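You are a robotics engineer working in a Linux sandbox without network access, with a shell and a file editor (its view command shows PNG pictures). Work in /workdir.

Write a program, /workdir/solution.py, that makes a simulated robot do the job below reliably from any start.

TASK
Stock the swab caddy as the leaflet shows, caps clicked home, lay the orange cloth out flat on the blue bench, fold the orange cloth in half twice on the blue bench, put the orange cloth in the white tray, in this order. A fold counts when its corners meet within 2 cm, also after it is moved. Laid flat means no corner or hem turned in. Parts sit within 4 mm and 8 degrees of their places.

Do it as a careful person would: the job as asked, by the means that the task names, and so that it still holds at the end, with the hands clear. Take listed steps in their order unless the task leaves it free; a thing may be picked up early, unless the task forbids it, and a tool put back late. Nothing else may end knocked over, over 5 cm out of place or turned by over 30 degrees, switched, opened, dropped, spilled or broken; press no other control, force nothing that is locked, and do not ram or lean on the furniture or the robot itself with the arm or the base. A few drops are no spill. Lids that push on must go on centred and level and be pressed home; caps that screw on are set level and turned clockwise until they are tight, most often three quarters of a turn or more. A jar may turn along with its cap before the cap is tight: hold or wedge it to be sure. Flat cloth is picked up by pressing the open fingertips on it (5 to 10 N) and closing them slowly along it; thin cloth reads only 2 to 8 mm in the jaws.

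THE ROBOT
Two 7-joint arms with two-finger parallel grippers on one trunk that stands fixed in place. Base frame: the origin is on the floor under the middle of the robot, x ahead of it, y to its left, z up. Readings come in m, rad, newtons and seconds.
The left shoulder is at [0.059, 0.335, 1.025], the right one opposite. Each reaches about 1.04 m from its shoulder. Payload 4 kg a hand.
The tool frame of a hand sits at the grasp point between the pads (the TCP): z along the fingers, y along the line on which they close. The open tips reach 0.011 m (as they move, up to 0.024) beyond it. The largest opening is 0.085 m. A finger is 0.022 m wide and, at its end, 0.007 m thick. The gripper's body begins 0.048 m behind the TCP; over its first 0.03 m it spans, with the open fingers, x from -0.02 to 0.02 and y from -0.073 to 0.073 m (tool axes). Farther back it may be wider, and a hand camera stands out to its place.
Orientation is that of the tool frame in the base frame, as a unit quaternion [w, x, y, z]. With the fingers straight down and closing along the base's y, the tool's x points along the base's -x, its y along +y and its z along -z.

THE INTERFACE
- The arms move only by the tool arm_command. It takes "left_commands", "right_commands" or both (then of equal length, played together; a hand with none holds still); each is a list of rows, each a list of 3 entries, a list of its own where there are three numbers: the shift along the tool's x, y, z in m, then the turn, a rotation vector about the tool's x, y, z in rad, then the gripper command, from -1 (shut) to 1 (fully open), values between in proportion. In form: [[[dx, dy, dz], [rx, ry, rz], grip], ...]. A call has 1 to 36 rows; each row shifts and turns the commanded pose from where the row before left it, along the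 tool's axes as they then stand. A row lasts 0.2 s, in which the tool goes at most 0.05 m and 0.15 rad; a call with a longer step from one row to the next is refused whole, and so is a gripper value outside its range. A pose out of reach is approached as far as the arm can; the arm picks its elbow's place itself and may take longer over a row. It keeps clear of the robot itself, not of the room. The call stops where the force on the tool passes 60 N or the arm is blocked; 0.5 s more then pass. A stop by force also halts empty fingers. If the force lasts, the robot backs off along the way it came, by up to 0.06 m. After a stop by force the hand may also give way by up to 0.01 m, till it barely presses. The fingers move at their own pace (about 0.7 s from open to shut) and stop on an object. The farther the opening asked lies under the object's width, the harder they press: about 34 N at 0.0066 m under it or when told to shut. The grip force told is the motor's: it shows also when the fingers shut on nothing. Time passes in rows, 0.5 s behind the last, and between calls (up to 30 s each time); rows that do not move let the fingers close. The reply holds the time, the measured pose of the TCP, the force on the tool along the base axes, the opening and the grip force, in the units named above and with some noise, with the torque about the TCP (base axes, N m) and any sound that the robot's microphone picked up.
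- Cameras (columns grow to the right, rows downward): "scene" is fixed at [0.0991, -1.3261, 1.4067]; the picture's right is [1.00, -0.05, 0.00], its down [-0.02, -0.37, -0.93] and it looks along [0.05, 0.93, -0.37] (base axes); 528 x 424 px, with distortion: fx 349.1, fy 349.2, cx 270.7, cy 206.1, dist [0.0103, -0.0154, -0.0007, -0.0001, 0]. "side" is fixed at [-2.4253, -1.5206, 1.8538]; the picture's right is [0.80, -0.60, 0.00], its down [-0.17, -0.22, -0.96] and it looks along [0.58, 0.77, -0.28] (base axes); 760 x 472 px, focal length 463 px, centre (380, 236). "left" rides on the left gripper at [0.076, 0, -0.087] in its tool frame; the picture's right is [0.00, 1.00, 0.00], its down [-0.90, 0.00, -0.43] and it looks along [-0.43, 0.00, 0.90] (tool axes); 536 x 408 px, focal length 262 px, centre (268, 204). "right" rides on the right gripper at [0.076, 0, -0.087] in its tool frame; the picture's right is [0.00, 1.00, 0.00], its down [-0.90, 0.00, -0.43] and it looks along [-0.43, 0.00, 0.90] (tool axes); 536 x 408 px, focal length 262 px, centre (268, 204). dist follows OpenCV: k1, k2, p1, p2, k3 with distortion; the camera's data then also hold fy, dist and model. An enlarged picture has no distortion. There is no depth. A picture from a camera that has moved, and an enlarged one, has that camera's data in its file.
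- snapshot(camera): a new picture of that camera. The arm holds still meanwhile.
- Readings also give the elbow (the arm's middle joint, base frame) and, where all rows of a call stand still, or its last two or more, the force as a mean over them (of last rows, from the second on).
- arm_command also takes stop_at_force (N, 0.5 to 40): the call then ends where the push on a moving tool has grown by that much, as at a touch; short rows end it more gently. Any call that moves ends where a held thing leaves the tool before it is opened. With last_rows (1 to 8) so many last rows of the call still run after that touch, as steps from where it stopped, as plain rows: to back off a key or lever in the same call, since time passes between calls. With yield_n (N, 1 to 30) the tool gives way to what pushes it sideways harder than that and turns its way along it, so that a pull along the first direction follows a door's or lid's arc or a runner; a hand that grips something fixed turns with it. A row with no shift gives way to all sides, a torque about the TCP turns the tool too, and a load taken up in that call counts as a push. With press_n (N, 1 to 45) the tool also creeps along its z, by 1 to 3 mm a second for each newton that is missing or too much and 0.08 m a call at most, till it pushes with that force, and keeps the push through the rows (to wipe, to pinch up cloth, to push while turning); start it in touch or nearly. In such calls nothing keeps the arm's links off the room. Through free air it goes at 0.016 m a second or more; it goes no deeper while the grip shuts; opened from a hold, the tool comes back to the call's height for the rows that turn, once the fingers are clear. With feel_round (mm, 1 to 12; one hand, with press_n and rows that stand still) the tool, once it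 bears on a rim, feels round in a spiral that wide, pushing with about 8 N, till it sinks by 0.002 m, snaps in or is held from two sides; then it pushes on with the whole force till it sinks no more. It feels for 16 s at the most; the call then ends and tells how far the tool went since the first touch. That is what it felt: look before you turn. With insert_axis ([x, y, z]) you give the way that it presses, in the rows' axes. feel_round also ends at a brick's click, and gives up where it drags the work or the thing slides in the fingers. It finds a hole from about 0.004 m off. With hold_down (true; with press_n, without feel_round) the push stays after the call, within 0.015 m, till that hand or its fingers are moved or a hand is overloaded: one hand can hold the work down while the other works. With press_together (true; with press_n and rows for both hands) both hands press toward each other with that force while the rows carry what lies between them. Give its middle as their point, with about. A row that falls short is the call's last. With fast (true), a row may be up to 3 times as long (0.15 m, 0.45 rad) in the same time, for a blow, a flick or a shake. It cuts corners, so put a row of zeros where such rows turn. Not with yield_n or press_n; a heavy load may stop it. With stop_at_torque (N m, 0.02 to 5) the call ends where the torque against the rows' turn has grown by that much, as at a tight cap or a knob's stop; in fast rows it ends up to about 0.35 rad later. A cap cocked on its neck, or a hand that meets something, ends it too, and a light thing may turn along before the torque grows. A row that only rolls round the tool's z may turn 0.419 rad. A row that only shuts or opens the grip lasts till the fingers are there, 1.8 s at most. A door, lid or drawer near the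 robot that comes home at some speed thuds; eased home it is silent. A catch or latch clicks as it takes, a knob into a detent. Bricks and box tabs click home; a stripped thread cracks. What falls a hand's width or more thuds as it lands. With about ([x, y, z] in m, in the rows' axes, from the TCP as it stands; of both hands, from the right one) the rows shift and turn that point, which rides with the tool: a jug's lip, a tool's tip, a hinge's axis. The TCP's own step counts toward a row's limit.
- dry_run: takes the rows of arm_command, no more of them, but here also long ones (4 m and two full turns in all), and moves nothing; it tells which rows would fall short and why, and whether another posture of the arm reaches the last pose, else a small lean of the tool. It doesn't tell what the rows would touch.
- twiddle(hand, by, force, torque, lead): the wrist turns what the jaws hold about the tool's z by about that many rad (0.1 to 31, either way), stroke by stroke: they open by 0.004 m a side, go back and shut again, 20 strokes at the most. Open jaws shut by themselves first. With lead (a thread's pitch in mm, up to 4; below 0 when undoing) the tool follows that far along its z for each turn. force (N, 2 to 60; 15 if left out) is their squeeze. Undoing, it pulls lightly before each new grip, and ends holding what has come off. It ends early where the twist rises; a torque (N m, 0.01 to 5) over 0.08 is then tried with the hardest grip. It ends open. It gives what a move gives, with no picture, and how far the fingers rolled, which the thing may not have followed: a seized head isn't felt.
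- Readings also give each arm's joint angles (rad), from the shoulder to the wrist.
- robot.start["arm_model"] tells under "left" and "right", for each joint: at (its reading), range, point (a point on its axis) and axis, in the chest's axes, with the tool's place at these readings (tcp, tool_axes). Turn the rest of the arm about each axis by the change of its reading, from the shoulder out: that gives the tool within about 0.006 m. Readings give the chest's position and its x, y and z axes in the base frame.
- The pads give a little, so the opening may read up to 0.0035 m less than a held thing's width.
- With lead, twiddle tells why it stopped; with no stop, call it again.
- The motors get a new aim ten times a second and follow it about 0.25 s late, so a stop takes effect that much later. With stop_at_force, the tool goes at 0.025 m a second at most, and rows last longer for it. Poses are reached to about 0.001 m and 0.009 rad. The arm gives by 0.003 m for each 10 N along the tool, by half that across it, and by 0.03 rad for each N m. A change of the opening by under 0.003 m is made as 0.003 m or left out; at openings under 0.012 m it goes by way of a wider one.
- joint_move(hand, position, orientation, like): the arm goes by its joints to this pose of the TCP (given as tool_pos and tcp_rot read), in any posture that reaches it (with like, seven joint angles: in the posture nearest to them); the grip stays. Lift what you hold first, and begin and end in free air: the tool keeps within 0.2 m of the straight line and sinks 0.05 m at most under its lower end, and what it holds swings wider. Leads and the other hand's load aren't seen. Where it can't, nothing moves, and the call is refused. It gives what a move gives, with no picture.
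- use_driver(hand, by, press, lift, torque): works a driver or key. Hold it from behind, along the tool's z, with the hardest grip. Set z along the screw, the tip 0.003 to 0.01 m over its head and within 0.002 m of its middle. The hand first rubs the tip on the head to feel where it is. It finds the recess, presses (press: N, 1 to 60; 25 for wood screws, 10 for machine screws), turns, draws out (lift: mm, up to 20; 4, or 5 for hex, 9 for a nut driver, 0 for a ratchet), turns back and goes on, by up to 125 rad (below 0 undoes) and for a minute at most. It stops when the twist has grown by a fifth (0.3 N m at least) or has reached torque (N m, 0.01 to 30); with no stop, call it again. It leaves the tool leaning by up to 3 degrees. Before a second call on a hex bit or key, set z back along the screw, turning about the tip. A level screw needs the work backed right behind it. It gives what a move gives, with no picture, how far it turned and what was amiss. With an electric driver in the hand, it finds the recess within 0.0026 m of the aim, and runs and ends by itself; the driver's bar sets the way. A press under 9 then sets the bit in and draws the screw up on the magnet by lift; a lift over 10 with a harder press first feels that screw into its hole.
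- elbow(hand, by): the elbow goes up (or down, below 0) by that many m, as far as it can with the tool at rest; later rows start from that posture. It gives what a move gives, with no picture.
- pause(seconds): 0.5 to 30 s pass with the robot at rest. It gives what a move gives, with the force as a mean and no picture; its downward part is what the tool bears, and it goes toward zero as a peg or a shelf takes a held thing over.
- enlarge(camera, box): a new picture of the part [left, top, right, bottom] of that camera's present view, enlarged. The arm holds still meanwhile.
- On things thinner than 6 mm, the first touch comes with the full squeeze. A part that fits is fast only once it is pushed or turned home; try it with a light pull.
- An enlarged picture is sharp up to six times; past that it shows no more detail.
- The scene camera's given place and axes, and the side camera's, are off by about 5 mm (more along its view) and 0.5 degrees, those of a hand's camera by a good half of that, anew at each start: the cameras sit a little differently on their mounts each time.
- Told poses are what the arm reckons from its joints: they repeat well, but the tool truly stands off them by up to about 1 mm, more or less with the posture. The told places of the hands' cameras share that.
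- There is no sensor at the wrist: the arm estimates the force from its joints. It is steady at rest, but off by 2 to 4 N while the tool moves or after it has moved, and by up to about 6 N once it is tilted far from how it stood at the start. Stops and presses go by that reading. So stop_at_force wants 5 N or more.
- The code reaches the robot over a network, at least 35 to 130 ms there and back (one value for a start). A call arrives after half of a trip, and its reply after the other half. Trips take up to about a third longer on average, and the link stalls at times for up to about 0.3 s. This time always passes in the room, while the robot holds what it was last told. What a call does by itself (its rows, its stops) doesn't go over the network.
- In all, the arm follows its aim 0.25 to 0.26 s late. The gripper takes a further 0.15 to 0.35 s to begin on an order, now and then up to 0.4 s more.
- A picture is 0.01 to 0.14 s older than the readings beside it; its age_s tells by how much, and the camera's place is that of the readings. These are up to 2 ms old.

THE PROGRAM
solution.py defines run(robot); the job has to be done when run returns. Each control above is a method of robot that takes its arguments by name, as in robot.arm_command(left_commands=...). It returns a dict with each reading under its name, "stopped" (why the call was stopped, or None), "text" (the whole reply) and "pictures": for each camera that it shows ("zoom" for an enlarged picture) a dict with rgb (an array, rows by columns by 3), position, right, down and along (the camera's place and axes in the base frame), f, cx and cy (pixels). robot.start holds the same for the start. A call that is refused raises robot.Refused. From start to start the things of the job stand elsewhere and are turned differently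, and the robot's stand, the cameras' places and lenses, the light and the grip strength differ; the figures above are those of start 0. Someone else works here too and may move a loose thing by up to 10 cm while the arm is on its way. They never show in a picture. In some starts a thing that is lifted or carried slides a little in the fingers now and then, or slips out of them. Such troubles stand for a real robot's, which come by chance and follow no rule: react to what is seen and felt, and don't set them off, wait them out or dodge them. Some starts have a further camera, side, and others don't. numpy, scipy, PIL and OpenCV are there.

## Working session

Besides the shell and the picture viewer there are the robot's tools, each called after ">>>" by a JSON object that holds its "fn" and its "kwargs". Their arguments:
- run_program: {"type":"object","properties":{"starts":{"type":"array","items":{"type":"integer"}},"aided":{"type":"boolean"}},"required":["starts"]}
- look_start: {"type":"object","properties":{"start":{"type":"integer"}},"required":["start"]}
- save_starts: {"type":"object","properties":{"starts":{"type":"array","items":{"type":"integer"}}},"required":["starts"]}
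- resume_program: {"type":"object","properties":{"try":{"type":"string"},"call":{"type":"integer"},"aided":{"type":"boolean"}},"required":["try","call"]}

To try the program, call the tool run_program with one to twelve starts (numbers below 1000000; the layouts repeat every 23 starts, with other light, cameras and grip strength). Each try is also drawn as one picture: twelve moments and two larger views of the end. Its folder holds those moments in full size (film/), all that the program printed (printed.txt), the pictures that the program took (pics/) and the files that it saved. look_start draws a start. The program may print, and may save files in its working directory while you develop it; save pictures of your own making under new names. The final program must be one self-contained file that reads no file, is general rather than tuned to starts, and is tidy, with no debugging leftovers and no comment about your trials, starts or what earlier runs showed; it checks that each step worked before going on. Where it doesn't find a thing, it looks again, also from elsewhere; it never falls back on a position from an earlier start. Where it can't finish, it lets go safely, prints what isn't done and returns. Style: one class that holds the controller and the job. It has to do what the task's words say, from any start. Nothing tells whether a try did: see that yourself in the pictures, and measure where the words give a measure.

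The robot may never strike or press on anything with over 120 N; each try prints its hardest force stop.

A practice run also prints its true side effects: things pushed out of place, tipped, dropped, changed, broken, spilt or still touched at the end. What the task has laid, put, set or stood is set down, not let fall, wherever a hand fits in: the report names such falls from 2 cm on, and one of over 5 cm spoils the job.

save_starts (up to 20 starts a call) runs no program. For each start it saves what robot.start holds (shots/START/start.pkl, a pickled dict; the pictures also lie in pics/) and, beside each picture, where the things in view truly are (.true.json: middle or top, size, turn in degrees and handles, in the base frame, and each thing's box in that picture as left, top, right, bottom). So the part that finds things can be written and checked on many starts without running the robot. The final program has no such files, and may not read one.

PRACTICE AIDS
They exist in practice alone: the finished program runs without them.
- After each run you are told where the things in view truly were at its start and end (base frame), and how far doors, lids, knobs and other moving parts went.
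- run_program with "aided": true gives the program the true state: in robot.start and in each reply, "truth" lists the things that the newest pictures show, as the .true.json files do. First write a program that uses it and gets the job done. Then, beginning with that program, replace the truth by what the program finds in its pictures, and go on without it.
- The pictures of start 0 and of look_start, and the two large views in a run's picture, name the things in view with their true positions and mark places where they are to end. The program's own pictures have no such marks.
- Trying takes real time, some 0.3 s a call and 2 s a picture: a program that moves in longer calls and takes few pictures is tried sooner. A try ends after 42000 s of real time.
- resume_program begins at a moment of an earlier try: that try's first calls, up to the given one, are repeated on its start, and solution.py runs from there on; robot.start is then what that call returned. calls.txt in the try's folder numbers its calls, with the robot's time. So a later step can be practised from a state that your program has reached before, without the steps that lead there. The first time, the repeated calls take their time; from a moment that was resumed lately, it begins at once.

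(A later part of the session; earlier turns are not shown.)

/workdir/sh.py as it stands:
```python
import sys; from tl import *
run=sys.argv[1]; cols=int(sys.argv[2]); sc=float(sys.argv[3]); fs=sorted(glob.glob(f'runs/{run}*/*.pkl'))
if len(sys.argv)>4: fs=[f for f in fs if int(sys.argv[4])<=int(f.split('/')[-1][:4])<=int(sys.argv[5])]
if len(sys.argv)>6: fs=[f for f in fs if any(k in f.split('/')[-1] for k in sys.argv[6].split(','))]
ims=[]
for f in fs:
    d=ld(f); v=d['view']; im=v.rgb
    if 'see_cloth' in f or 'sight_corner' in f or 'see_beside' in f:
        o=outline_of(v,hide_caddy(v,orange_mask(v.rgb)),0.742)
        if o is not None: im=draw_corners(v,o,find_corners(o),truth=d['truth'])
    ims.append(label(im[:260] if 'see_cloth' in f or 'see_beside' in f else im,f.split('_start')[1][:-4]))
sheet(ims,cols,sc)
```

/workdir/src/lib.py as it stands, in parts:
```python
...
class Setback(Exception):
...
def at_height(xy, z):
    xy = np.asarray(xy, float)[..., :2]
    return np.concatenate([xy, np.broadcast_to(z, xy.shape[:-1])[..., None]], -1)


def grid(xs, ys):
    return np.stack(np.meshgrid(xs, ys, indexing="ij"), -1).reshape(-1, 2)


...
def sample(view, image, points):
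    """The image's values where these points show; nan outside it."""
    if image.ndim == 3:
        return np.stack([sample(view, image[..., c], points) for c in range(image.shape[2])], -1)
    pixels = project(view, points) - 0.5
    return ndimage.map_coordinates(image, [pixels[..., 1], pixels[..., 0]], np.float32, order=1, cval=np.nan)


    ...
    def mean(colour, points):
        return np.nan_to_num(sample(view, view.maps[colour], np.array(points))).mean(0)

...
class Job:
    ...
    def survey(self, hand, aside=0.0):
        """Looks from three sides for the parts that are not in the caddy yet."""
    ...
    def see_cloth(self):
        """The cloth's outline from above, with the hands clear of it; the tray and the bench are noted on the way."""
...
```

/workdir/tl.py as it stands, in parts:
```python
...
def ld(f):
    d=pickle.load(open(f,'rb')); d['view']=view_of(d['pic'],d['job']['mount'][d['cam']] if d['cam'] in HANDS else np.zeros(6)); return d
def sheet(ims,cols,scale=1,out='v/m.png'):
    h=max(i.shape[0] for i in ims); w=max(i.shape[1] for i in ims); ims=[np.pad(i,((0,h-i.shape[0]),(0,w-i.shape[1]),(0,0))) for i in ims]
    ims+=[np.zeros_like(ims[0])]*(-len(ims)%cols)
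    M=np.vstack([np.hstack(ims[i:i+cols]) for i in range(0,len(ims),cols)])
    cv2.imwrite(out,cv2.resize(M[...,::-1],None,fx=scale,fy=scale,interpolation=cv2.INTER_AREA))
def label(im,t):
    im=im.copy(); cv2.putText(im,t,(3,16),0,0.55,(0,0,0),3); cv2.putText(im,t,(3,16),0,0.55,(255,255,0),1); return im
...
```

View /workdir/v/m.png

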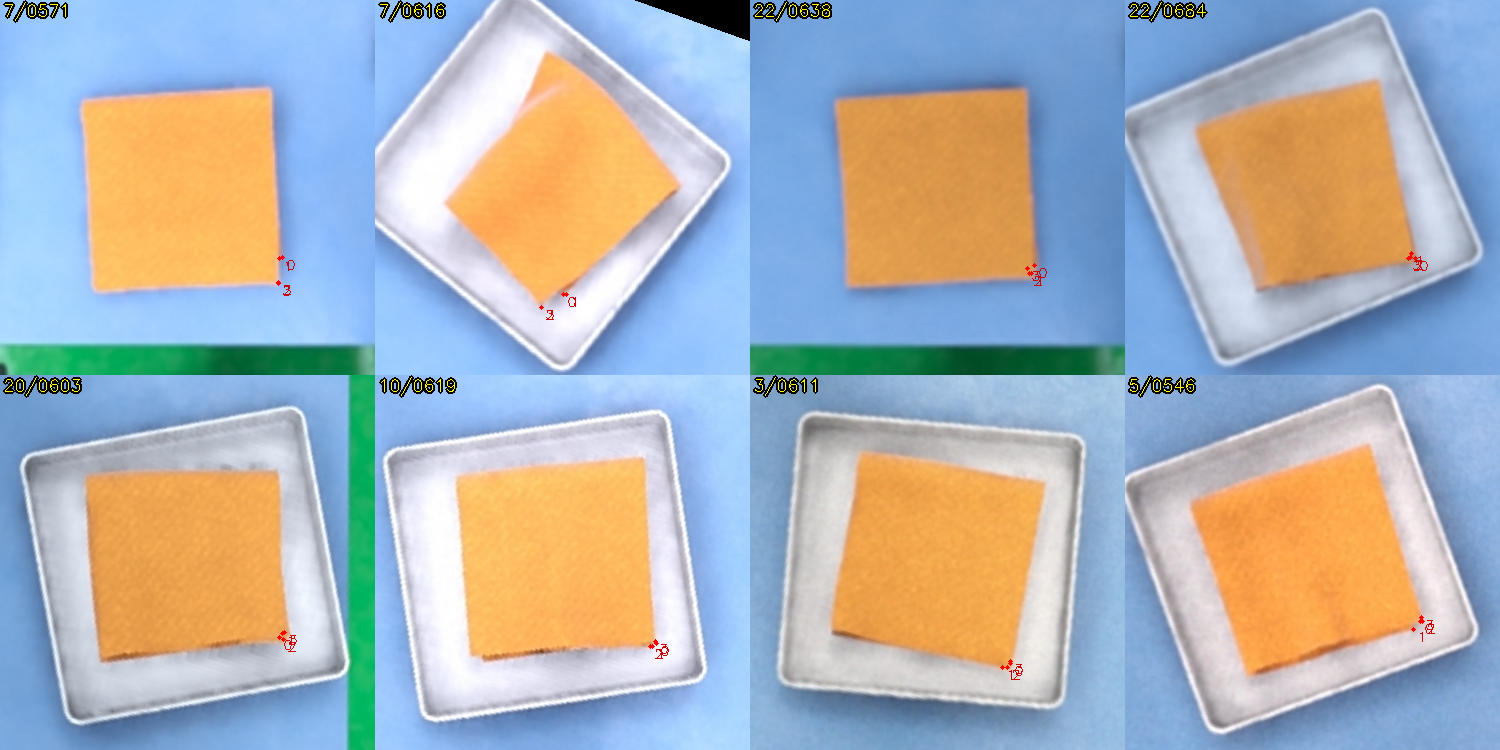

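```bash
cd /workdir && cat > t.py <<'EOF'
from tl import *
ims=[]
for d in ('7','14','22'):
    fs=sorted(glob.glob(f'runs/065_start{d}/*.pkl')); k=[i for i,f in enumerate(fs) if 'sight_tip' in f][-5:-1]
    for i in k+[k[-1]+1]:
        D=ld(fs[i]); c=[t for t in D['truth'] if t['name']=='orange cloth'][0]
        print(d,fs[i].split('/')[-1][:14],np.round(np.array(c['own_corners'])*1000-[0,0,740]).astype(int).tolist())
        if d=='7': ims.append(label(D['view'].rgb,fs[i].split('/')[-1][:14]))
sheet(ims,5,0.7)
EOF
python3 t.py; awk '/#14[5-9] /,0' runs/065_start18/log.txt | sed -E 's/^ +//' | cut -c1-210 | grep -v "pic " | head -70
```

```text
7 0539_sight_tip [[792, -62, 2], [793, -60, 1], [497, -64, -3], [495, -62, 10]]
7 0541_sight_tip [[792, -62, 2], [793, -60, 1], [497, -64, -3], [495, -62, 10]]
7 0558_sight_tip [[579, -76, 1], [579, -74, 4], [615, -65, 98], [614, -64, 101]]
7 0560_sight_tip [[579, -76, 1], [579, -74, 4], [615, -65, 98], [614, -64, 101]]
7 0571_see_cloth [[581, -76, 1], [580, -74, 3], [561, -73, 1], [560, -73, 11]]
14 0537_sight_tip [[793, -84, 2], [791, -84, 1], [497, -85, -8], [496, -89, 2]]
14 0539_sight_tip [[793, -84, 2], [791, -84, 1], [497, -85, -8], [496, -89, 2]]
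14 0557_sight_tip [[572, -90, 1], [572, -88, 3], [615, -83, 96], [613, -86, 100]]
14 0559_sight_tip [[572, -90, 1], [572, -88, 3], [615, -83, 96], [613, -86, 100]]
14 0568_see_cloth [[570, -91, 1], [570, -89, 3], [563, -84, 4], [565, -87, 7]]
22 0606_sight_tip [[791, -67, 5], [495, -70, -1], [495, -70, -3], [792, -66, 4]]
22 0608_sight_tip [[791, -67, 5], [495, -70, -1], [495, -70, -3], [792, -66, 4]]
22 0626_sight_tip [[573, -88, 1], [614, -70, 96], [614, -70, 95], [572, -82, 4]]
22 0628_sight_tip [[573, -88, 1], [614, -70, 97], [614, -70, 95], [572, -82, 4]]
22 0638_see_cloth [[572, -88, 1], [565, -85, 7], [565, -84, 5], [569, -82, 2]]
#145 t182.8 l [0.6015, 0.1988, 0.8998] F[-0.5, -0.5, 2.6] op 0.0305  
#146 t184.8 l [0.6008, 0.1991, 0.8648] F[-1.9, -0.1, 2.6] op 0.0305 stop_at_force=6  
> sight left {kind=swab foot=[0.6058 0.1991 0.748 ] axis=[0. 0. 1.] lying=False score=0.9674}
= find_rim (swab) [0.6059 0.1992 0.748 ]
< sight True
#149 t186.6 l [0.6019, 0.199, 0.8653] F[-1.0, -0.9, 1.4] op 0.0305  
#150 t188.8 l [0.6019, 0.1991, 0.828] F[0.1, 0.2, 2.0] op 0.0305 stop_at_force=6  
> sight left {kind=swab foot=[0.6059 0.1992 0.748 ] axis=[0. 0. 1.] lying=False score=0.9674}
= find_rim (swab) [0.6061 0.1993 0.748 ]
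< sight True
#153 t191.4 l [0.6021, 0.1999, 0.8262] F[0.2, 0.1, 2.9] op 0.0305  
#154 t193.5 l [0.6014, 0.1993, 0.8263] F[-2.5, 2.1, 2.3] op 0.0180  
< take True
> insert left {kind=swab foot=[0.6061 0.1993 0.748 ] axis=[0. 0. 1.] lying=False score=0.9674} right tube [ 0.8269 19.9979  0.2886]
> carry left {kind=swab foot=[0.6061 0.1993 0.748 ] axis=[0. 0. 1.] lying=False score=0.9674} [0.8068 0.2583 0.841 ] [ 0.8269 19.9979  0.2886]
#155 t195.6 l [0.6693, 0.2187, 0.9248] F[-1.1, 0.4, 2.2] op 0.0000 STOP stopped in row 9 (left hand): the held thing left the tool; the comman HEARD thud
< carry False
< insert False
> let_go left swab
#156 t197.0 l [0.6691, 0.219, 0.9246] F[-0.2, -1.0, 2.2] op 0.0247  
#157 t198.1 l [0.6693, 0.219, 0.9202] F[0.5, -0.3, 1.5] op 0.0247  
< let_go None
> is_home left swab right tube
#158 t199.2 l [0.7432, 0.2577, 0.9266] F[-0.1, -0.3, 0.5] op 0.0247  
= find_rim (swab) None
< is_home False
< stock_part False
> stock_part left swab right tube
> locate left swab
> survey left 0
#161 t202.2 l [0.6009, 0.2872, 1.0567] F[-0.5, -0.3, 1.2] op 0.0852  
#164 t205.5 l [0.6039, 0.1687, 1.0294] F[-0.2, 0.8, 1.5] op 0.0852  
#167 t209.5 l [0.6037, 0.405, 1.029] F[0.0, -0.2, 2.4] op 0.0852  
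> track_caddy <view> left
= fit_caddy () ([0.8107 0.2881 0.782  1.1335], [-0.0013  0.0021 -0.0033  0.0026  0.0004  0.0009], 0.9073)
< track_caddy True
= find_part (spray, False) {kind=spray foot=[0.6858 0.3709 0.748 ] axis=[0. 0. 1.] lying=False score=0.7151}
= find_part (spray, True) {kind=spray foot=[0.693  0.3443 0.766 ] axis=[-0.0399  0.9992  0.    ] lying=True score=0.4937}
= find_part (cap, False) {kind=cap foot=[0.6853 0.3084 0.748 ] axis=[0. 0. 1.] lying=False score=0.8472}
= find_part (cap, True) {kind=cap foot=[0.6816 0.2927 0.7615] axis=[0.1911 0.9816 0.    ] lying=True score=0.7009}
= find_part (brush, False) {kind=brush foot=[0.6624 0.1877 0.748 ] axis=[0. 0. 1.] lying=False score=0.2891}
= find_part (brush, True) {kind=brush foot=[0.6393 0.1854 0.7545] axis=[0.9999 0.015  0.    ] lying=True score=0.8376}
= find_part (swab, False) {kind=swab foot=[0.6797 0.1909 0.748 ] axis=[0. 0. 1.] lying=False score=0.2316}
= find_part (swab, True) {kind=swab foot=[0.7251 0.257  0.757 ] axis=[-0.6332 -0.774   0.    ] lying=True score=0.604}
= find_part (vial, False) {kind=vial foot=[0.7333 0.3279 0.748 ] axis=[0. 0. 1.] lying=False score=0.7327}
= find_part (vial, True) {kind=vial foot=[0.7204 0.2943 0.7595] axis=[0.3651 0.931  0.    ] lying=True score=0.2407}
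= find_part (torch, False) {kind=torch foot=[0.686  0.2466 0.748 ] axis=[0. 0. 1.] lying=False score=0.5832}
= find_part (torch, True) {kind=torch foot=[0.7224 0.3075 0.7615] axis=[ 0.9384 -0.3455  0.    ] lying=True score=0.5524}
< survey None
< locate {kind=swab foot=[0.7251 0.257  0.757 ] axis=[-0.6332 -0.774   0.    ] lying=True score=0.604}
> plan_transfer left {kind=swab foot=[0.7251 0.257  0.757 ] axis=[-0.6332 -0.774   0.    ] lying=True score=0.604} [0.8253 0.2584 0.773 ] <(25, 4)>
< plan_transfer None
> bring_nearer left {kind=swab foot=[0.7251 0.257  0.757 ] axis=[-0.6332 -0.774   0.    ] lying=True score=0.604} [0.8253 0.2584 0.773 ]
> get_ready left True
#170 t219.6 l [0.4803, 0.3005, 1.0199] F[0.7, 1.3, -0.1] op 0.0852  
< get_ready None
> get_ready right True
#171 t228.5 r [0.4797, -0.2994, 1.0199] F[-0.5, -0.1, -1.0] op 0.0852  
< get_ready None
```

View /workdir/v/m.png

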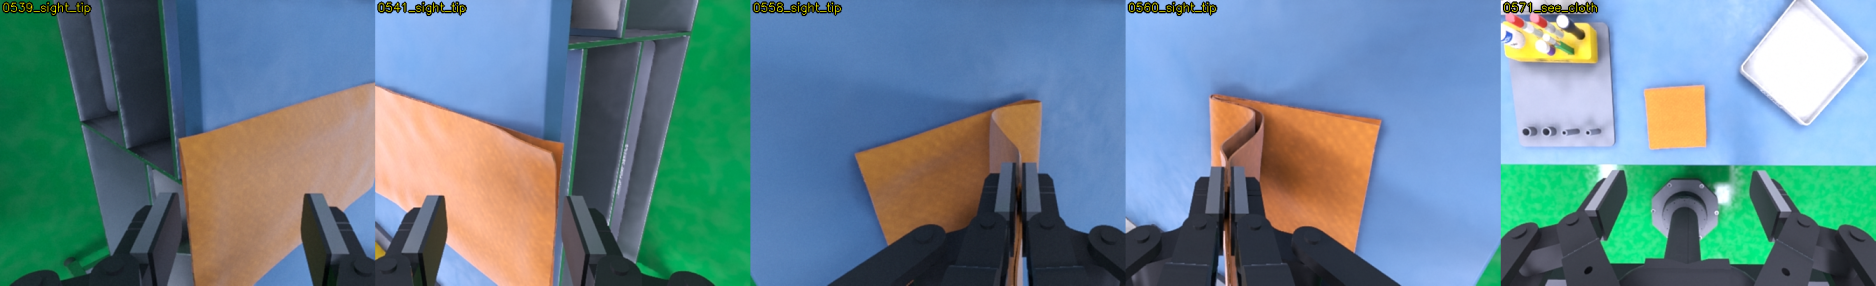

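```bash
cd /workdir && cat > fs.py <<'EOF'
# fold statistics: sight error and landing error of the held corners
import re
from tl import *
for d in sorted(glob.glob(f'runs/{sys.argv[1]}*')):
    L=open(d+'/log.txt').read()
    for m in re.finditer(r'^> fold \S+ \S+ (\d)\n(.*?)^< fold',L,re.S|re.M):
        b=m.group(2); pics=re.findall(r'pic (\d+_sight_tip)',b); tips=[np.fromstring(x,sep=' ') for x in re.findall(r'< sight_tip \[(.*?)\]',b)]
        if len(pics)<4: continue
        cs=lambda f:np.array([t for t in ld(f)['truth'] if t['name']=='orange cloth'][0]['own_corners'])*1000-[0,0,740]
        a=cs(f'{d}/{pics[3]}.pkl'); nxt=[f for f in sorted(glob.glob(d+'/*see_cloth.pkl')) if f.split('/')[-1]>pics[3]][0]; e=cs(nxt)
        hi=sorted(np.flatnonzero(a[:,2]>40),key=lambda k:-a[k,1]); lo=sorted(np.flatnonzero(a[:,2]<40),key=lambda k:-a[k,1])
        if len(hi)!=2: print(d,'odd',a); continue
        f=int(m.group(1)); se=[1000*tips[2+k]-a[lo[k],:2] for k in (0,1)] if not f else [1000*tips[3]-a[lo,:2].mean(0)]
        print(d[5:].ljust(12),f,'depth %.1f'%(1000*float(re.search(r'< take_hem (\S+)',b).group(1))),'held x,z',*[a[k,[0,2]].round().astype(int) for k in hi],'sight',*np.round(se).astype(int),'low moved',*[np.round(e[k]-a[k])[:2].astype(int) for k in lo],'top-low',*[np.round(e[h]-e[l]).astype(int) for h,l in zip(hi,lo)])
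EOF
python3 fs.py 065 | sed -E 's/\[ +/[/g; s/  +/ /g' | sort -k2,2 -s
```

```text
065_start10 0 depth 19.0 held x,z [612 99] [614 101] sight [0 0] [-2 1] low moved [-1 0] [-5 1] top-low [-5 -2 2] [-1 0 2]
065_start14 0 depth 16.9 held x,z [613 98] [616 96] sight [-2 -1] [1 -2] low moved [-3 0] [-2 0] top-low [-5 -3 2] [0 -2 2]
065_start20 0 depth 17.4 held x,z [615 97] [616 98] sight [0 0] [-1 0] low moved [0 0] [-2 0] top-low [-2 -1 2] [1 0 2]
065_start22 0 depth 15.8 held x,z [613 97] [614 96] sight [0 -1] [-3 -4] low moved [-3 1] [-3 0] top-low [0 0 2] [-2 1 1]
065_start3 0 depth 17.1 held x,z [613 98] [614 99] sight [0 -1] [-1 0] low moved [-6 0] [-1 -1] top-low [0 2 2] [-6 5 1]
065_start5 0 depth 17.1 held x,z [615 96] [623 87] sight [0 4] [-6 2] low moved [-2 -2] [-5 -4] top-low [-1 6 1] [-8 5 0]
065_start7 0 depth 20.0 held x,z [614 101] [615 99] sight [0 0] [-2 3] low moved [-3 0] [-3 0] top-low [1 0 9] [-2 1 1]
065_start10 1 depth 17.0 held x,z [621 89] [613 101] sight [-6 1] low moved [-8 1] [-8 1] top-low [-2 2 0] [-1 1 11]
065_start14 1 depth 15.8 held x,z [615 96] [613 100] sight [-2 1] low moved [-2 -1] [-2 -1] top-low [-7 5 1] [-5 4 6]
065_start20 1 depth 14.0 held x,z [615 97] [616 97] sight [-1 -4] low moved [-1 0] [0 0] top-low [-4 -2 3] [-1 -4 3]
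065_start22 1 depth 13.9 held x,z [614 97] [614 95] sight [-10 -4] low moved [-3 0] [-1 0] top-low [-4 -3 5] [-7 4 4]
065_start3 1 depth 17.8 held x,z [615 97] [613 100] sight [-4 -3] low moved [0 0] [-1 0] top-low [-2 -6 1] [-9 2 6]
065_start5 1 depth 12.2 held x,z [620 90] [617 95] sight [-4 -3] low moved [-1 0] [1 -1] top-low [3 -8 2] [-6 0 3]
065_start7 1 depth 18.5 held x,z [614 101] [615 98] sight [-6 2] low moved [1 0] [2 0] top-low [-20 1 8] [-20 3 0]
```

```bash
cd /workdir && python3 sh.py 065_start18 3 1 159 170 survey; sed -n 1,62p src/2_caddy.py
```

```text
# ---------------------------------------------------------------- the caddy and its parts

# The caddy in its own frame: x to its back, y to its left, origin in the middle of its top.
CADDY_HALF = (0.038, 0.098)
CADDY_HEIGHT = 0.034
HOLE_DEPTH = 0.028
HOLES = {
    "spray": (0.0, 0.068, 0.0192),
    "left tube": (0.014, 0.016, 0.0096),
    "right tube": (0.014, -0.030, 0.0096),
    "torch": (0.014, -0.076, 0.011),
    "vial": (-0.021, -0.007, 0.011),
    "brush": (-0.022, -0.053, 0.0073),
}
BOARD_MIDDLE = (-0.1, 0.0)
BOARD_HALF = (0.15, 0.125)
BOARD_THICKNESS = 0.008

# Each part along its axis, from its foot up. grasp and width: where it is held and how wide it is there;
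# seat and mouth: the heights over the hole's floor at which its foot ends and enters; host: the part it caps;
# holder: the height of the fixture it stands in; rims and arcs: (height, radius) of the circles that show
# whole and half from above; clarity: the least that its rims stand out;
# bands: (from, to, radius, colour, whether its upper end shows that colour).
PARTS = {
    "spray": SimpleNamespace(
        length=0.102, grasp=0.062, width=0.036, seat=0.0, mouth=HOLE_DEPTH, host=None, holder=0.0,
        rims=[(0.074, 0.018), (0.079, 0.016), (0.079, 0.011), (0.1, 0.007)], arcs=[(0.002, 0.018)], clarity=0.13,
        bands=[(0.0, 0.082, 0.018, "white", True)]),
    "cap": SimpleNamespace(
        length=0.029, grasp=0.020, width=0.027, seat=0.078, mouth=0.102, host="spray", holder=0.0,
        rims=[(0.0285, 0.0134)], arcs=[(0.0, 0.0134)], clarity=0.3,
        bands=[(0.0, 0.029, 0.0134, "blue", True)]),
    "brush": SimpleNamespace(
        length=0.101, grasp=0.062, width=0.013, seat=0.0, mouth=HOLE_DEPTH, host=None, holder=0.0,
        rims=[], arcs=[], clarity=0.0,
        bands=[(0.0, 0.070, 0.0065, "green", False), (0.082, 0.101, 0.006, "white", True)]),
    "swab": SimpleNamespace(
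        length=0.076, grasp=0.068, width=0.018, seat=0.019, mouth=0.075, host="tube", holder=0.05,
        rims=[(0.076, 0.0089)], arcs=[(0.056, 0.009)], clarity=0.3,
        bands=[(0.056, 0.076, 0.009, "red", True)]),
    "vial": SimpleNamespace(
        length=0.056, grasp=0.050, width=0.023, seat=0.0, mouth=HOLE_DEPTH, host=None, holder=0.0,
        rims=[(0.0555, 0.0114)], arcs=[(0.045, 0.0114), (0.001, 0.010)], clarity=0.27,
        bands=[(0.0, 0.044, 0.010, "purple", False), (0.045, 0.056, 0.0114, "white", True)]),
    "torch": SimpleNamespace(
        length=0.085, grasp=0.074, width=0.027, seat=0.0, mouth=HOLE_DEPTH, host=None, holder=0.0,
        rims=[(0.084, 0.0134), (0.085, 0.0112)], arcs=[(0.001, 0.010)], clarity=0.3,
        bands=[(0.0, 0.084, 0.011, "black", False), (0.085, 0.085, 0.011, "white", True)]),
    "tube": SimpleNamespace(
        length=0.075, grasp=0.063, width=0.017, seat=0.0, mouth=HOLE_DEPTH, host=None, holder=0.02,
        rims=[(0.075, 0.0085), (0.075, 0.0066)], arcs=[(0.068, 0.0087), (0.052, 0.0087)], clarity=0.26,
        bands=[(0.052, 0.068, 0.0087, "white", False)]),
}
LEAFLET = [("tube", "left tube"), ("tube", "right tube"), ("swab", "left tube"), ("swab", "right tube"),
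           ("spray", "spray"), ("cap", "spray"), ("torch", "torch"), ("vial", "vial"), ("brush", "brush")]


def from_caddy(caddy, points):
    """Points of the caddy's top in the base frame; caddy is its x, y, z and yaw in degrees."""
    c, s = heading(caddy[3])
    return at_height(np.asarray(points, float)[..., :2] @ [[c, s], [-s, c]] + caddy[:2], caddy[2])
```

View /workdir/v/m.png

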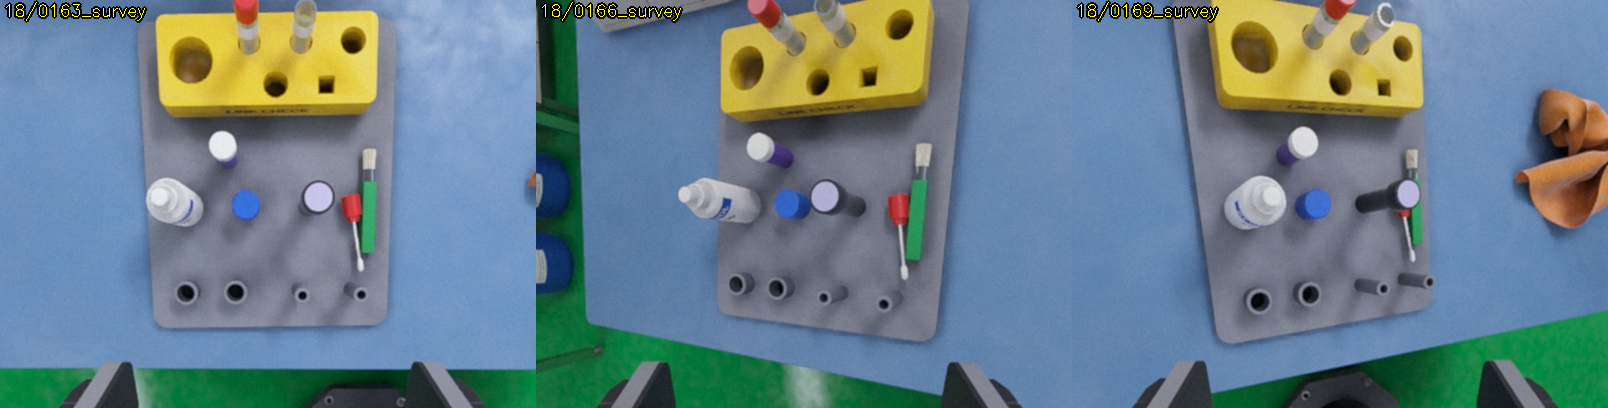

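```bash
cd /workdir && for d in runs/0[012]*  runs/065*; do [ -f $d/log.txt ] && awk -v d=${d#runs/} '/^ *> stock_part/{p=$4" "$5} /^ *> see_cloth/{exit} /left the tool/{s=s" ["p" slip]"} /< stock_part False/{s=s" ("p" F)"} /< locate.*lying=True/{ if (p !~ /brush/) s=s" lying"} /< stock_part True/{n++} END{ if (n>0) print d, n, s}' $d/log.txt; done; sed -n 62,291p src/2_caddy.py | awk '/^def (colour_maps|body_points|band_|find_part|blank_out|on_ground)/,/^$/' | head -120
```

```text
022_start12 9 
022_start8 5  (cap spray F)
023_start13 9 
023_start14 9 
023_start15 9 
023_start16 9 
023_start17 1  [tube right slip] (tube right F) lying
023_start18 8  [spray spray slip] (spray spray F) (brush brush F)
023_start19 9 
023_start20 2  (swab left F) (swab left F) lying
023_start21 9  (brush brush F)
023_start22 9 
024_start17 9 
024_start18 9 
024_start20 9 
024_start21 9 
065_start10 9 
065_start14 9 
065_start18 3  [swab right slip] (swab right F) lying
065_start20 9 
065_start22 9 
065_start3 9 
065_start5 9 
065_start7 9 
def on_ground(caddy, points):
    """These points set down on the caddy's board, or on the bench beside it."""
    beside = (np.abs(to_caddy(caddy, points) - BOARD_MIDDLE) > BOARD_HALF).any(-1)
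    return at_height(points, caddy[2] - CADDY_HEIGHT - BOARD_THICKNESS * beside)

def colour_maps(view, grey):
    """How well each pixel fits each colour name, given the colour that the board has in the picture."""
    r, g, b = np.moveaxis(cv2.GaussianBlur(np.float32(view.rgb), (0, 0), 0.7) / np.float32(grey) + 0.02, -1, 0)
    top, warm = np.maximum(np.maximum(r, g), b), np.minimum(r, g)
    lit = ramp(top, 0.2, 0.35)
    return {
        "white": ramp(warm + 1.5 * np.clip(warm - b, -0.05, 0.2), 1.15, 1.4) * ramp(b / r, 0.62, 0.72),
        "black": ramp(top, 0.7, 0.5),
        "red": ramp((r - g) / r, 0.2, 0.4) * ramp((g - b) / r, 0.2, 0.1) * ramp((r - b) / r, 0.1, 0.3) * lit,
        "blue": ramp((b - r) / b, 0.48, 0.62) * ramp((b - g) / b, 0.15, 0.28) * lit,
        "purple": ramp((np.minimum(r, b) - g) / top, 0.05, 0.15) * ramp(b / r, 0.9, 1.1) * lit,
        "green": ramp((g - np.maximum(r, b)) / g, 0.1, 0.25) * lit,
    }

def find_part(views, kind, spots, lying):
    """The pose, upright or lying on one of these spots, in which this kind of part fits the pictures best."""
    part = PARTS[kind]
    bands = part.bands[:1] if lying else part.bands
    middle = lying * (bands[0][0] + bands[0][1]) / 2
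    spots = spots + lying * part.width / 2 * UP
    presence = sum(np.nan_to_num(sample(view, view.maps[colour], spots + (not lying) * (low + high) / 2 * UP))
                   for view in views for low, high, _, colour, _ in bands)
    spots = spots[np.argsort(-presence, kind="stable")[:300 if lying else 1500]]
    axes = at_height(heading(np.arange(0, 360, 15)), 0.0) if lying else UP[None]
    feet, axes = (spots[:, None] - middle * axes).reshape(-1, 3), np.tile(axes, (len(spots), 1))
    scores = colour_scores(views, kind, feet, axes)
    ticks = np.arange(-2, 3)
    dx, dy, turn = (t.ravel() for t in np.meshgrid(ticks, ticks, ticks if lying else [0]))
    for step in (0.002, 0.001):
        keep = np.argsort(-scores)[:8]
        centres = (feet[keep] + middle * axes[keep])[:, None] + step * np.c_[dx, dy, 0 * dx]
        axes = unit(axes[keep][:, None] + (30 * step * turn)[:, None] * np.cross(UP, axes[keep])[:, None])
        feet, axes = (centres - middle * axes).reshape(-1, 3), axes.reshape(-1, 3)
        scores = colour_scores(views, kind, feet, axes)
    best = scores > scores.max() - 0.01
    best &= (length(feet - feet[scores.argmax()]) < 0.01) & (axes @ axes[scores.argmax()] > 0.95)
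    return SimpleNamespace(kind=kind, foot=feet[best].mean(0), axis=unit(axes[best].mean(0)), lying=lying,
                           score=scores.max())

def body_points(kind, foot, axis, start=0.0, margin=0.0):
    """Points on the cylinder that encloses a part, from a height on its axis to its top."""
    across = unit(np.cross(axis, [0.6, 0.8, 0.001]))
    ring = (PARTS[kind].width / 2 + margin) * heading(np.arange(0, 360, 30)) @ [across, np.cross(axis, across)]
    return np.concatenate([foot + t * axis + ring for t in np.linspace(start - margin, PARTS[kind].length + margin, 6)])

def blank_out(view, kind, foot, axis):
    """Clears a part that has been identified from the picture's colour maps."""
    outline = cv2.convexHull(np.int32(project(view, body_points(kind, foot, axis, PARTS[kind].bands[0][0], 0.003))))
    for image in view.maps.values():
        cv2.fillConvexPoly(image, outline, 0)
```

```bash
cd /workdir && awk '/^def colour_scores/,/^def find_part/' src/2_caddy.py; awk '/^def find_rim/,0' src/2_caddy.py; grep -h -B8 -A1 "left the tool" runs/023_start17/log.txt runs/023_start18/log.txt | grep -E "#" | grep -v pic | sed -E 's/^ +//' | cut -c1-150; grep -h "< locate" runs/023_start17/log.txt runs/023_start18/log.txt runs/023_start20/log.txt| grep -v "score=0.[789].*False" | sed -E 's/^ +//'| sed -n '3p;9,10p;17,22p'
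```

```text
def colour_scores(views, kind, feet, axes):
    """How well the pictures show this part's colours inside its outline and not outside, for each trial pose."""
    def mean(colour, points):
        return np.nan_to_num(sample(view, view.maps[colour], np.array(points))).mean(0)

    total, weights = 0.0, 0.0
    for view in views:
        sight = unit(view.position - feet - PARTS[kind].grasp * axes)
        across = unit(np.cross(axes, sight + 1e-4))
        facing, upward = np.cross(across, axes), np.cross(sight, across)
        cosine = (axes * sight).sum(-1)
        for low, high, radius, colour, shows in PARTS[kind].bands:
            side_area = 2 * radius * (high - low) * length(np.cross(axes, sight))
            end_area = np.pi * radius ** 2 * np.maximum(cosine, 0) * shows
            side = mean(colour, [feet + t * axes + radius * (c * across + s * facing)
                                 for t in low + (high - low) * np.array([0.1, 0.5, 0.9])
                                 for c, s in heading([45, 90, 135])])
            end = mean(colour, [feet + high * axes + 0.8 * radius * (c * across + s * facing)
                                for c, s in heading(np.arange(0, 360, 45))]) if shows else 0.0
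            outside = mean(colour, [feet + t * axes + radius * (c * across - s * np.sign(cosine)[:, None] * facing)
                                    + 0.003 * (c * across + s * upward)
                                    for t, first in ((high, 0), (low, 180))
                                    for c, s in heading(first + np.arange(0, 181, 45))])
            area = side_area + end_area + 1e-9
            total = total + np.sqrt(area) * ((side * side_area + end * end_area) / area - outside)
            weights = weights + np.sqrt(area)
    return total / weights


def find_part(views, kind, spots, lying):
def find_rim(view, kind, foot, span):
    """An upright part's foot near this one, from the circles at its top; None if they do not show."""
    usual = None
    for reach, step in ((span, 0.0007), (0.0007, 0.00015)):
        feet = foot + at_height(grid(*[np.arange(-reach, reach + 1e-6, step)] * 2), 0.0)
        scores = circle_contrast(view, PARTS[kind].rims, feet, UP[None], np.arange(0, 360, 10))
        foot, usual = feet[scores.argmax()], usual or np.median(scores)
    return foot if scores.max() - usual > PARTS[kind].clarity else None


def find_held(view, kind, foot, forward):
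    """The foot and axis of a part that hangs in the fingers, which let it shift and tip along forward."""
    part = PARTS[kind]
    seen = find_rim(view, kind, foot, 0.008)
    if seen is None:
        return foot, UP
    top = seen + part.length * UP
    tips = np.radians(np.arange(-15, 15.1, 0.25))
    axes = np.outer(np.sin(tips), forward) + np.outer(np.cos(tips), UP)
    scores = circle_contrast(view, part.arcs, top - part.length * axes, axes, bearing(forward) + np.arange(-50, 51, 5))
    axis = axes[np.argmax(scores - 0.7 * np.abs(tips))]
    return top - part.length * axis, axis

#67 t91.4 l [0.821, 0.2595, 0.8684] F[-0.1, 0.7, -1.4] op 0.0161  
#68 t92.2 l [0.8212, 0.2605, 0.8682] F[-0.4, -0.2, -0.5] op 0.0161  
#69 t93.9 l [0.8213, 0.2595, 0.8563] F[1.5, -0.9, 0.1] op 0.0161 stop_at_force=6 STOP stopped in row 5 (left hand): the force on the tool changed by a
#70 t95.3 l [0.8213, 0.26, 0.8563] F[1.0, -0.2, 0.2] op 0.0161 stop_at_force=11 STOP stopped in row 4 (left hand): the force on the tool changed by as
#71 t107.7 l [0.8153, 0.2614, 0.8484] F[0.4, 1.1, -2.0] op 0.0000 press_n=8 feel_round=4 STOP stopped in row 3 (left hand): the held thing left the to
#72 t110.1 l [0.816, 0.2621, 0.8083] F[-2.3, -1.3, 3.2] op 0.0000 stop_at_force=6  
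#136 t174.1 l [0.68, 0.3723, 0.8198] F[0.2, -1.0, 1.7] op 0.0485  
#137 t175.9 l [0.68, 0.3722, 0.8197] F[-0.2, -0.9, 1.7] op 0.0360  
#138 t177.8 l [0.7068, 0.3694, 0.8734] F[-1.0, -0.4, 0.6] op 0.0137 STOP stopped in row 5 (left hand): the held thing left the tool; the comman 
< locate {kind=tube foot=[0.7691 0.2465 0.7564] axis=[-0.9999 -0.0123  0.    ] lying=True score=0.6736}
< locate {kind=spray foot=[0.6965 0.3704 0.7477] axis=[0. 0. 1.] lying=False score=0.7089}
< locate {kind=cap foot=[0.6847 0.3098 0.7477] axis=[0. 0. 1.] lying=False score=0.8549}
< locate {kind=swab foot=[0.599  0.2568 0.7485] axis=[0. 0. 1.] lying=False score=0.9795}
< locate {kind=swab foot=[0.6049 0.2002 0.7485] axis=[0. 0. 1.] lying=False score=0.9794}
< locate {kind=swab foot=[0.8484 0.3278 0.7495] axis=[ 0.4134 -0.9105  0.    ] lying=True score=0.379}
```

```bash
cd /workdir && ls runs/023_start17/*.pkl | tail -12 | xargs -n1 basename | tr '\n' ' '; cat > t.py <<'EOF'
from tl import *
ims=[]
for f,c in ((sorted(glob.glob('runs/023_start17/*survey.pkl'))[-3:],(0.74,0.25)),(sorted(glob.glob('runs/065_start18/*survey.pkl'))[-3:],(0.68,0.22))):
  for g in f:
    D=ld(g); v=D['view']; t=np.arange(-.09,.09,0.0006); P=at_height(grid(c[0]-t,c[1]-t),0.757)
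    ims.append(np.uint8(np.nan_to_num(sample(v,v.rgb,P)).reshape(len(t),len(t),3)))
  print([t for t in D['truth'] if t['name'] in('swab tube','test swab')])
sheet(ims,6)
EOF
python3 t.py
```

```text
0036_sight.pkl 0041_insert.pkl 0043_insert.pkl 0051_sight.pkl 0055_sight.pkl 0059_sight.pkl 0064_insert.pkl 0066_insert.pkl 0077_survey.pkl 0080_survey.pkl 0083_survey.pkl 0086_top.pkl [{'name': 'swab tube', 'centre': [0.824, 0.306, 0.791], 'size': [0.017, 0.017, 0.075], 'yaw': -90.0, 'tilt': 0, 'foot_top_z': [0.754, 0.829]}, {'name': 'swab tube', 'centre': [0.708, 0.268, 0.757], 'size': [0.017, 0.017, 0.075], 'yaw': 3.0, 'tilt': 90, 'foot_top_z': [0.745, 0.769]}, {'name': 'test swab', 'centre': [0.599, 0.257, 0.786], 'size': [0.018, 0.018, 0.076], 'yaw': -90.0, 'tilt': 4, 'foot_top_z': [0.747, 0.825]}, {'name': 'test swab', 'centre': [0.602, 0.204, 0.786], 'size': [0.018, 0.018, 0.076], 'yaw': -90.0, 'tilt': 4, 'foot_top_z': [0.747, 0.825]}]
[{'name': 'swab tube', 'centre': [0.824, 0.305, 0.791], 'size': [0.017, 0.017, 0.075], 'yaw': -89.0, 'tilt': 0, 'foot_top_z': [0.754, 0.829]}, {'name': 'swab tube', 'centre': [0.825, 0.259, 0.791], 'size': [0.017, 0.017, 0.075], 'yaw': -89.0, 'tilt': 0, 'foot_top_z': [0.754, 0.829]}, {'name': 'test swab', 'centre': [0.824, 0.305, 0.811], 'size': [0.018, 0.018, 0.076], 'yaw': -90.0, 'tilt': 0, 'foot_top_z': [0.773, 0.849]}, {'name': 'test swab', 'centre': [0.658, 0.199, 0.757], 'size': [0.018, 0.018, 0.076], 'yaw': 101.0, 'tilt': 90, 'foot_top_z': [0.745, 0.769]}]
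```

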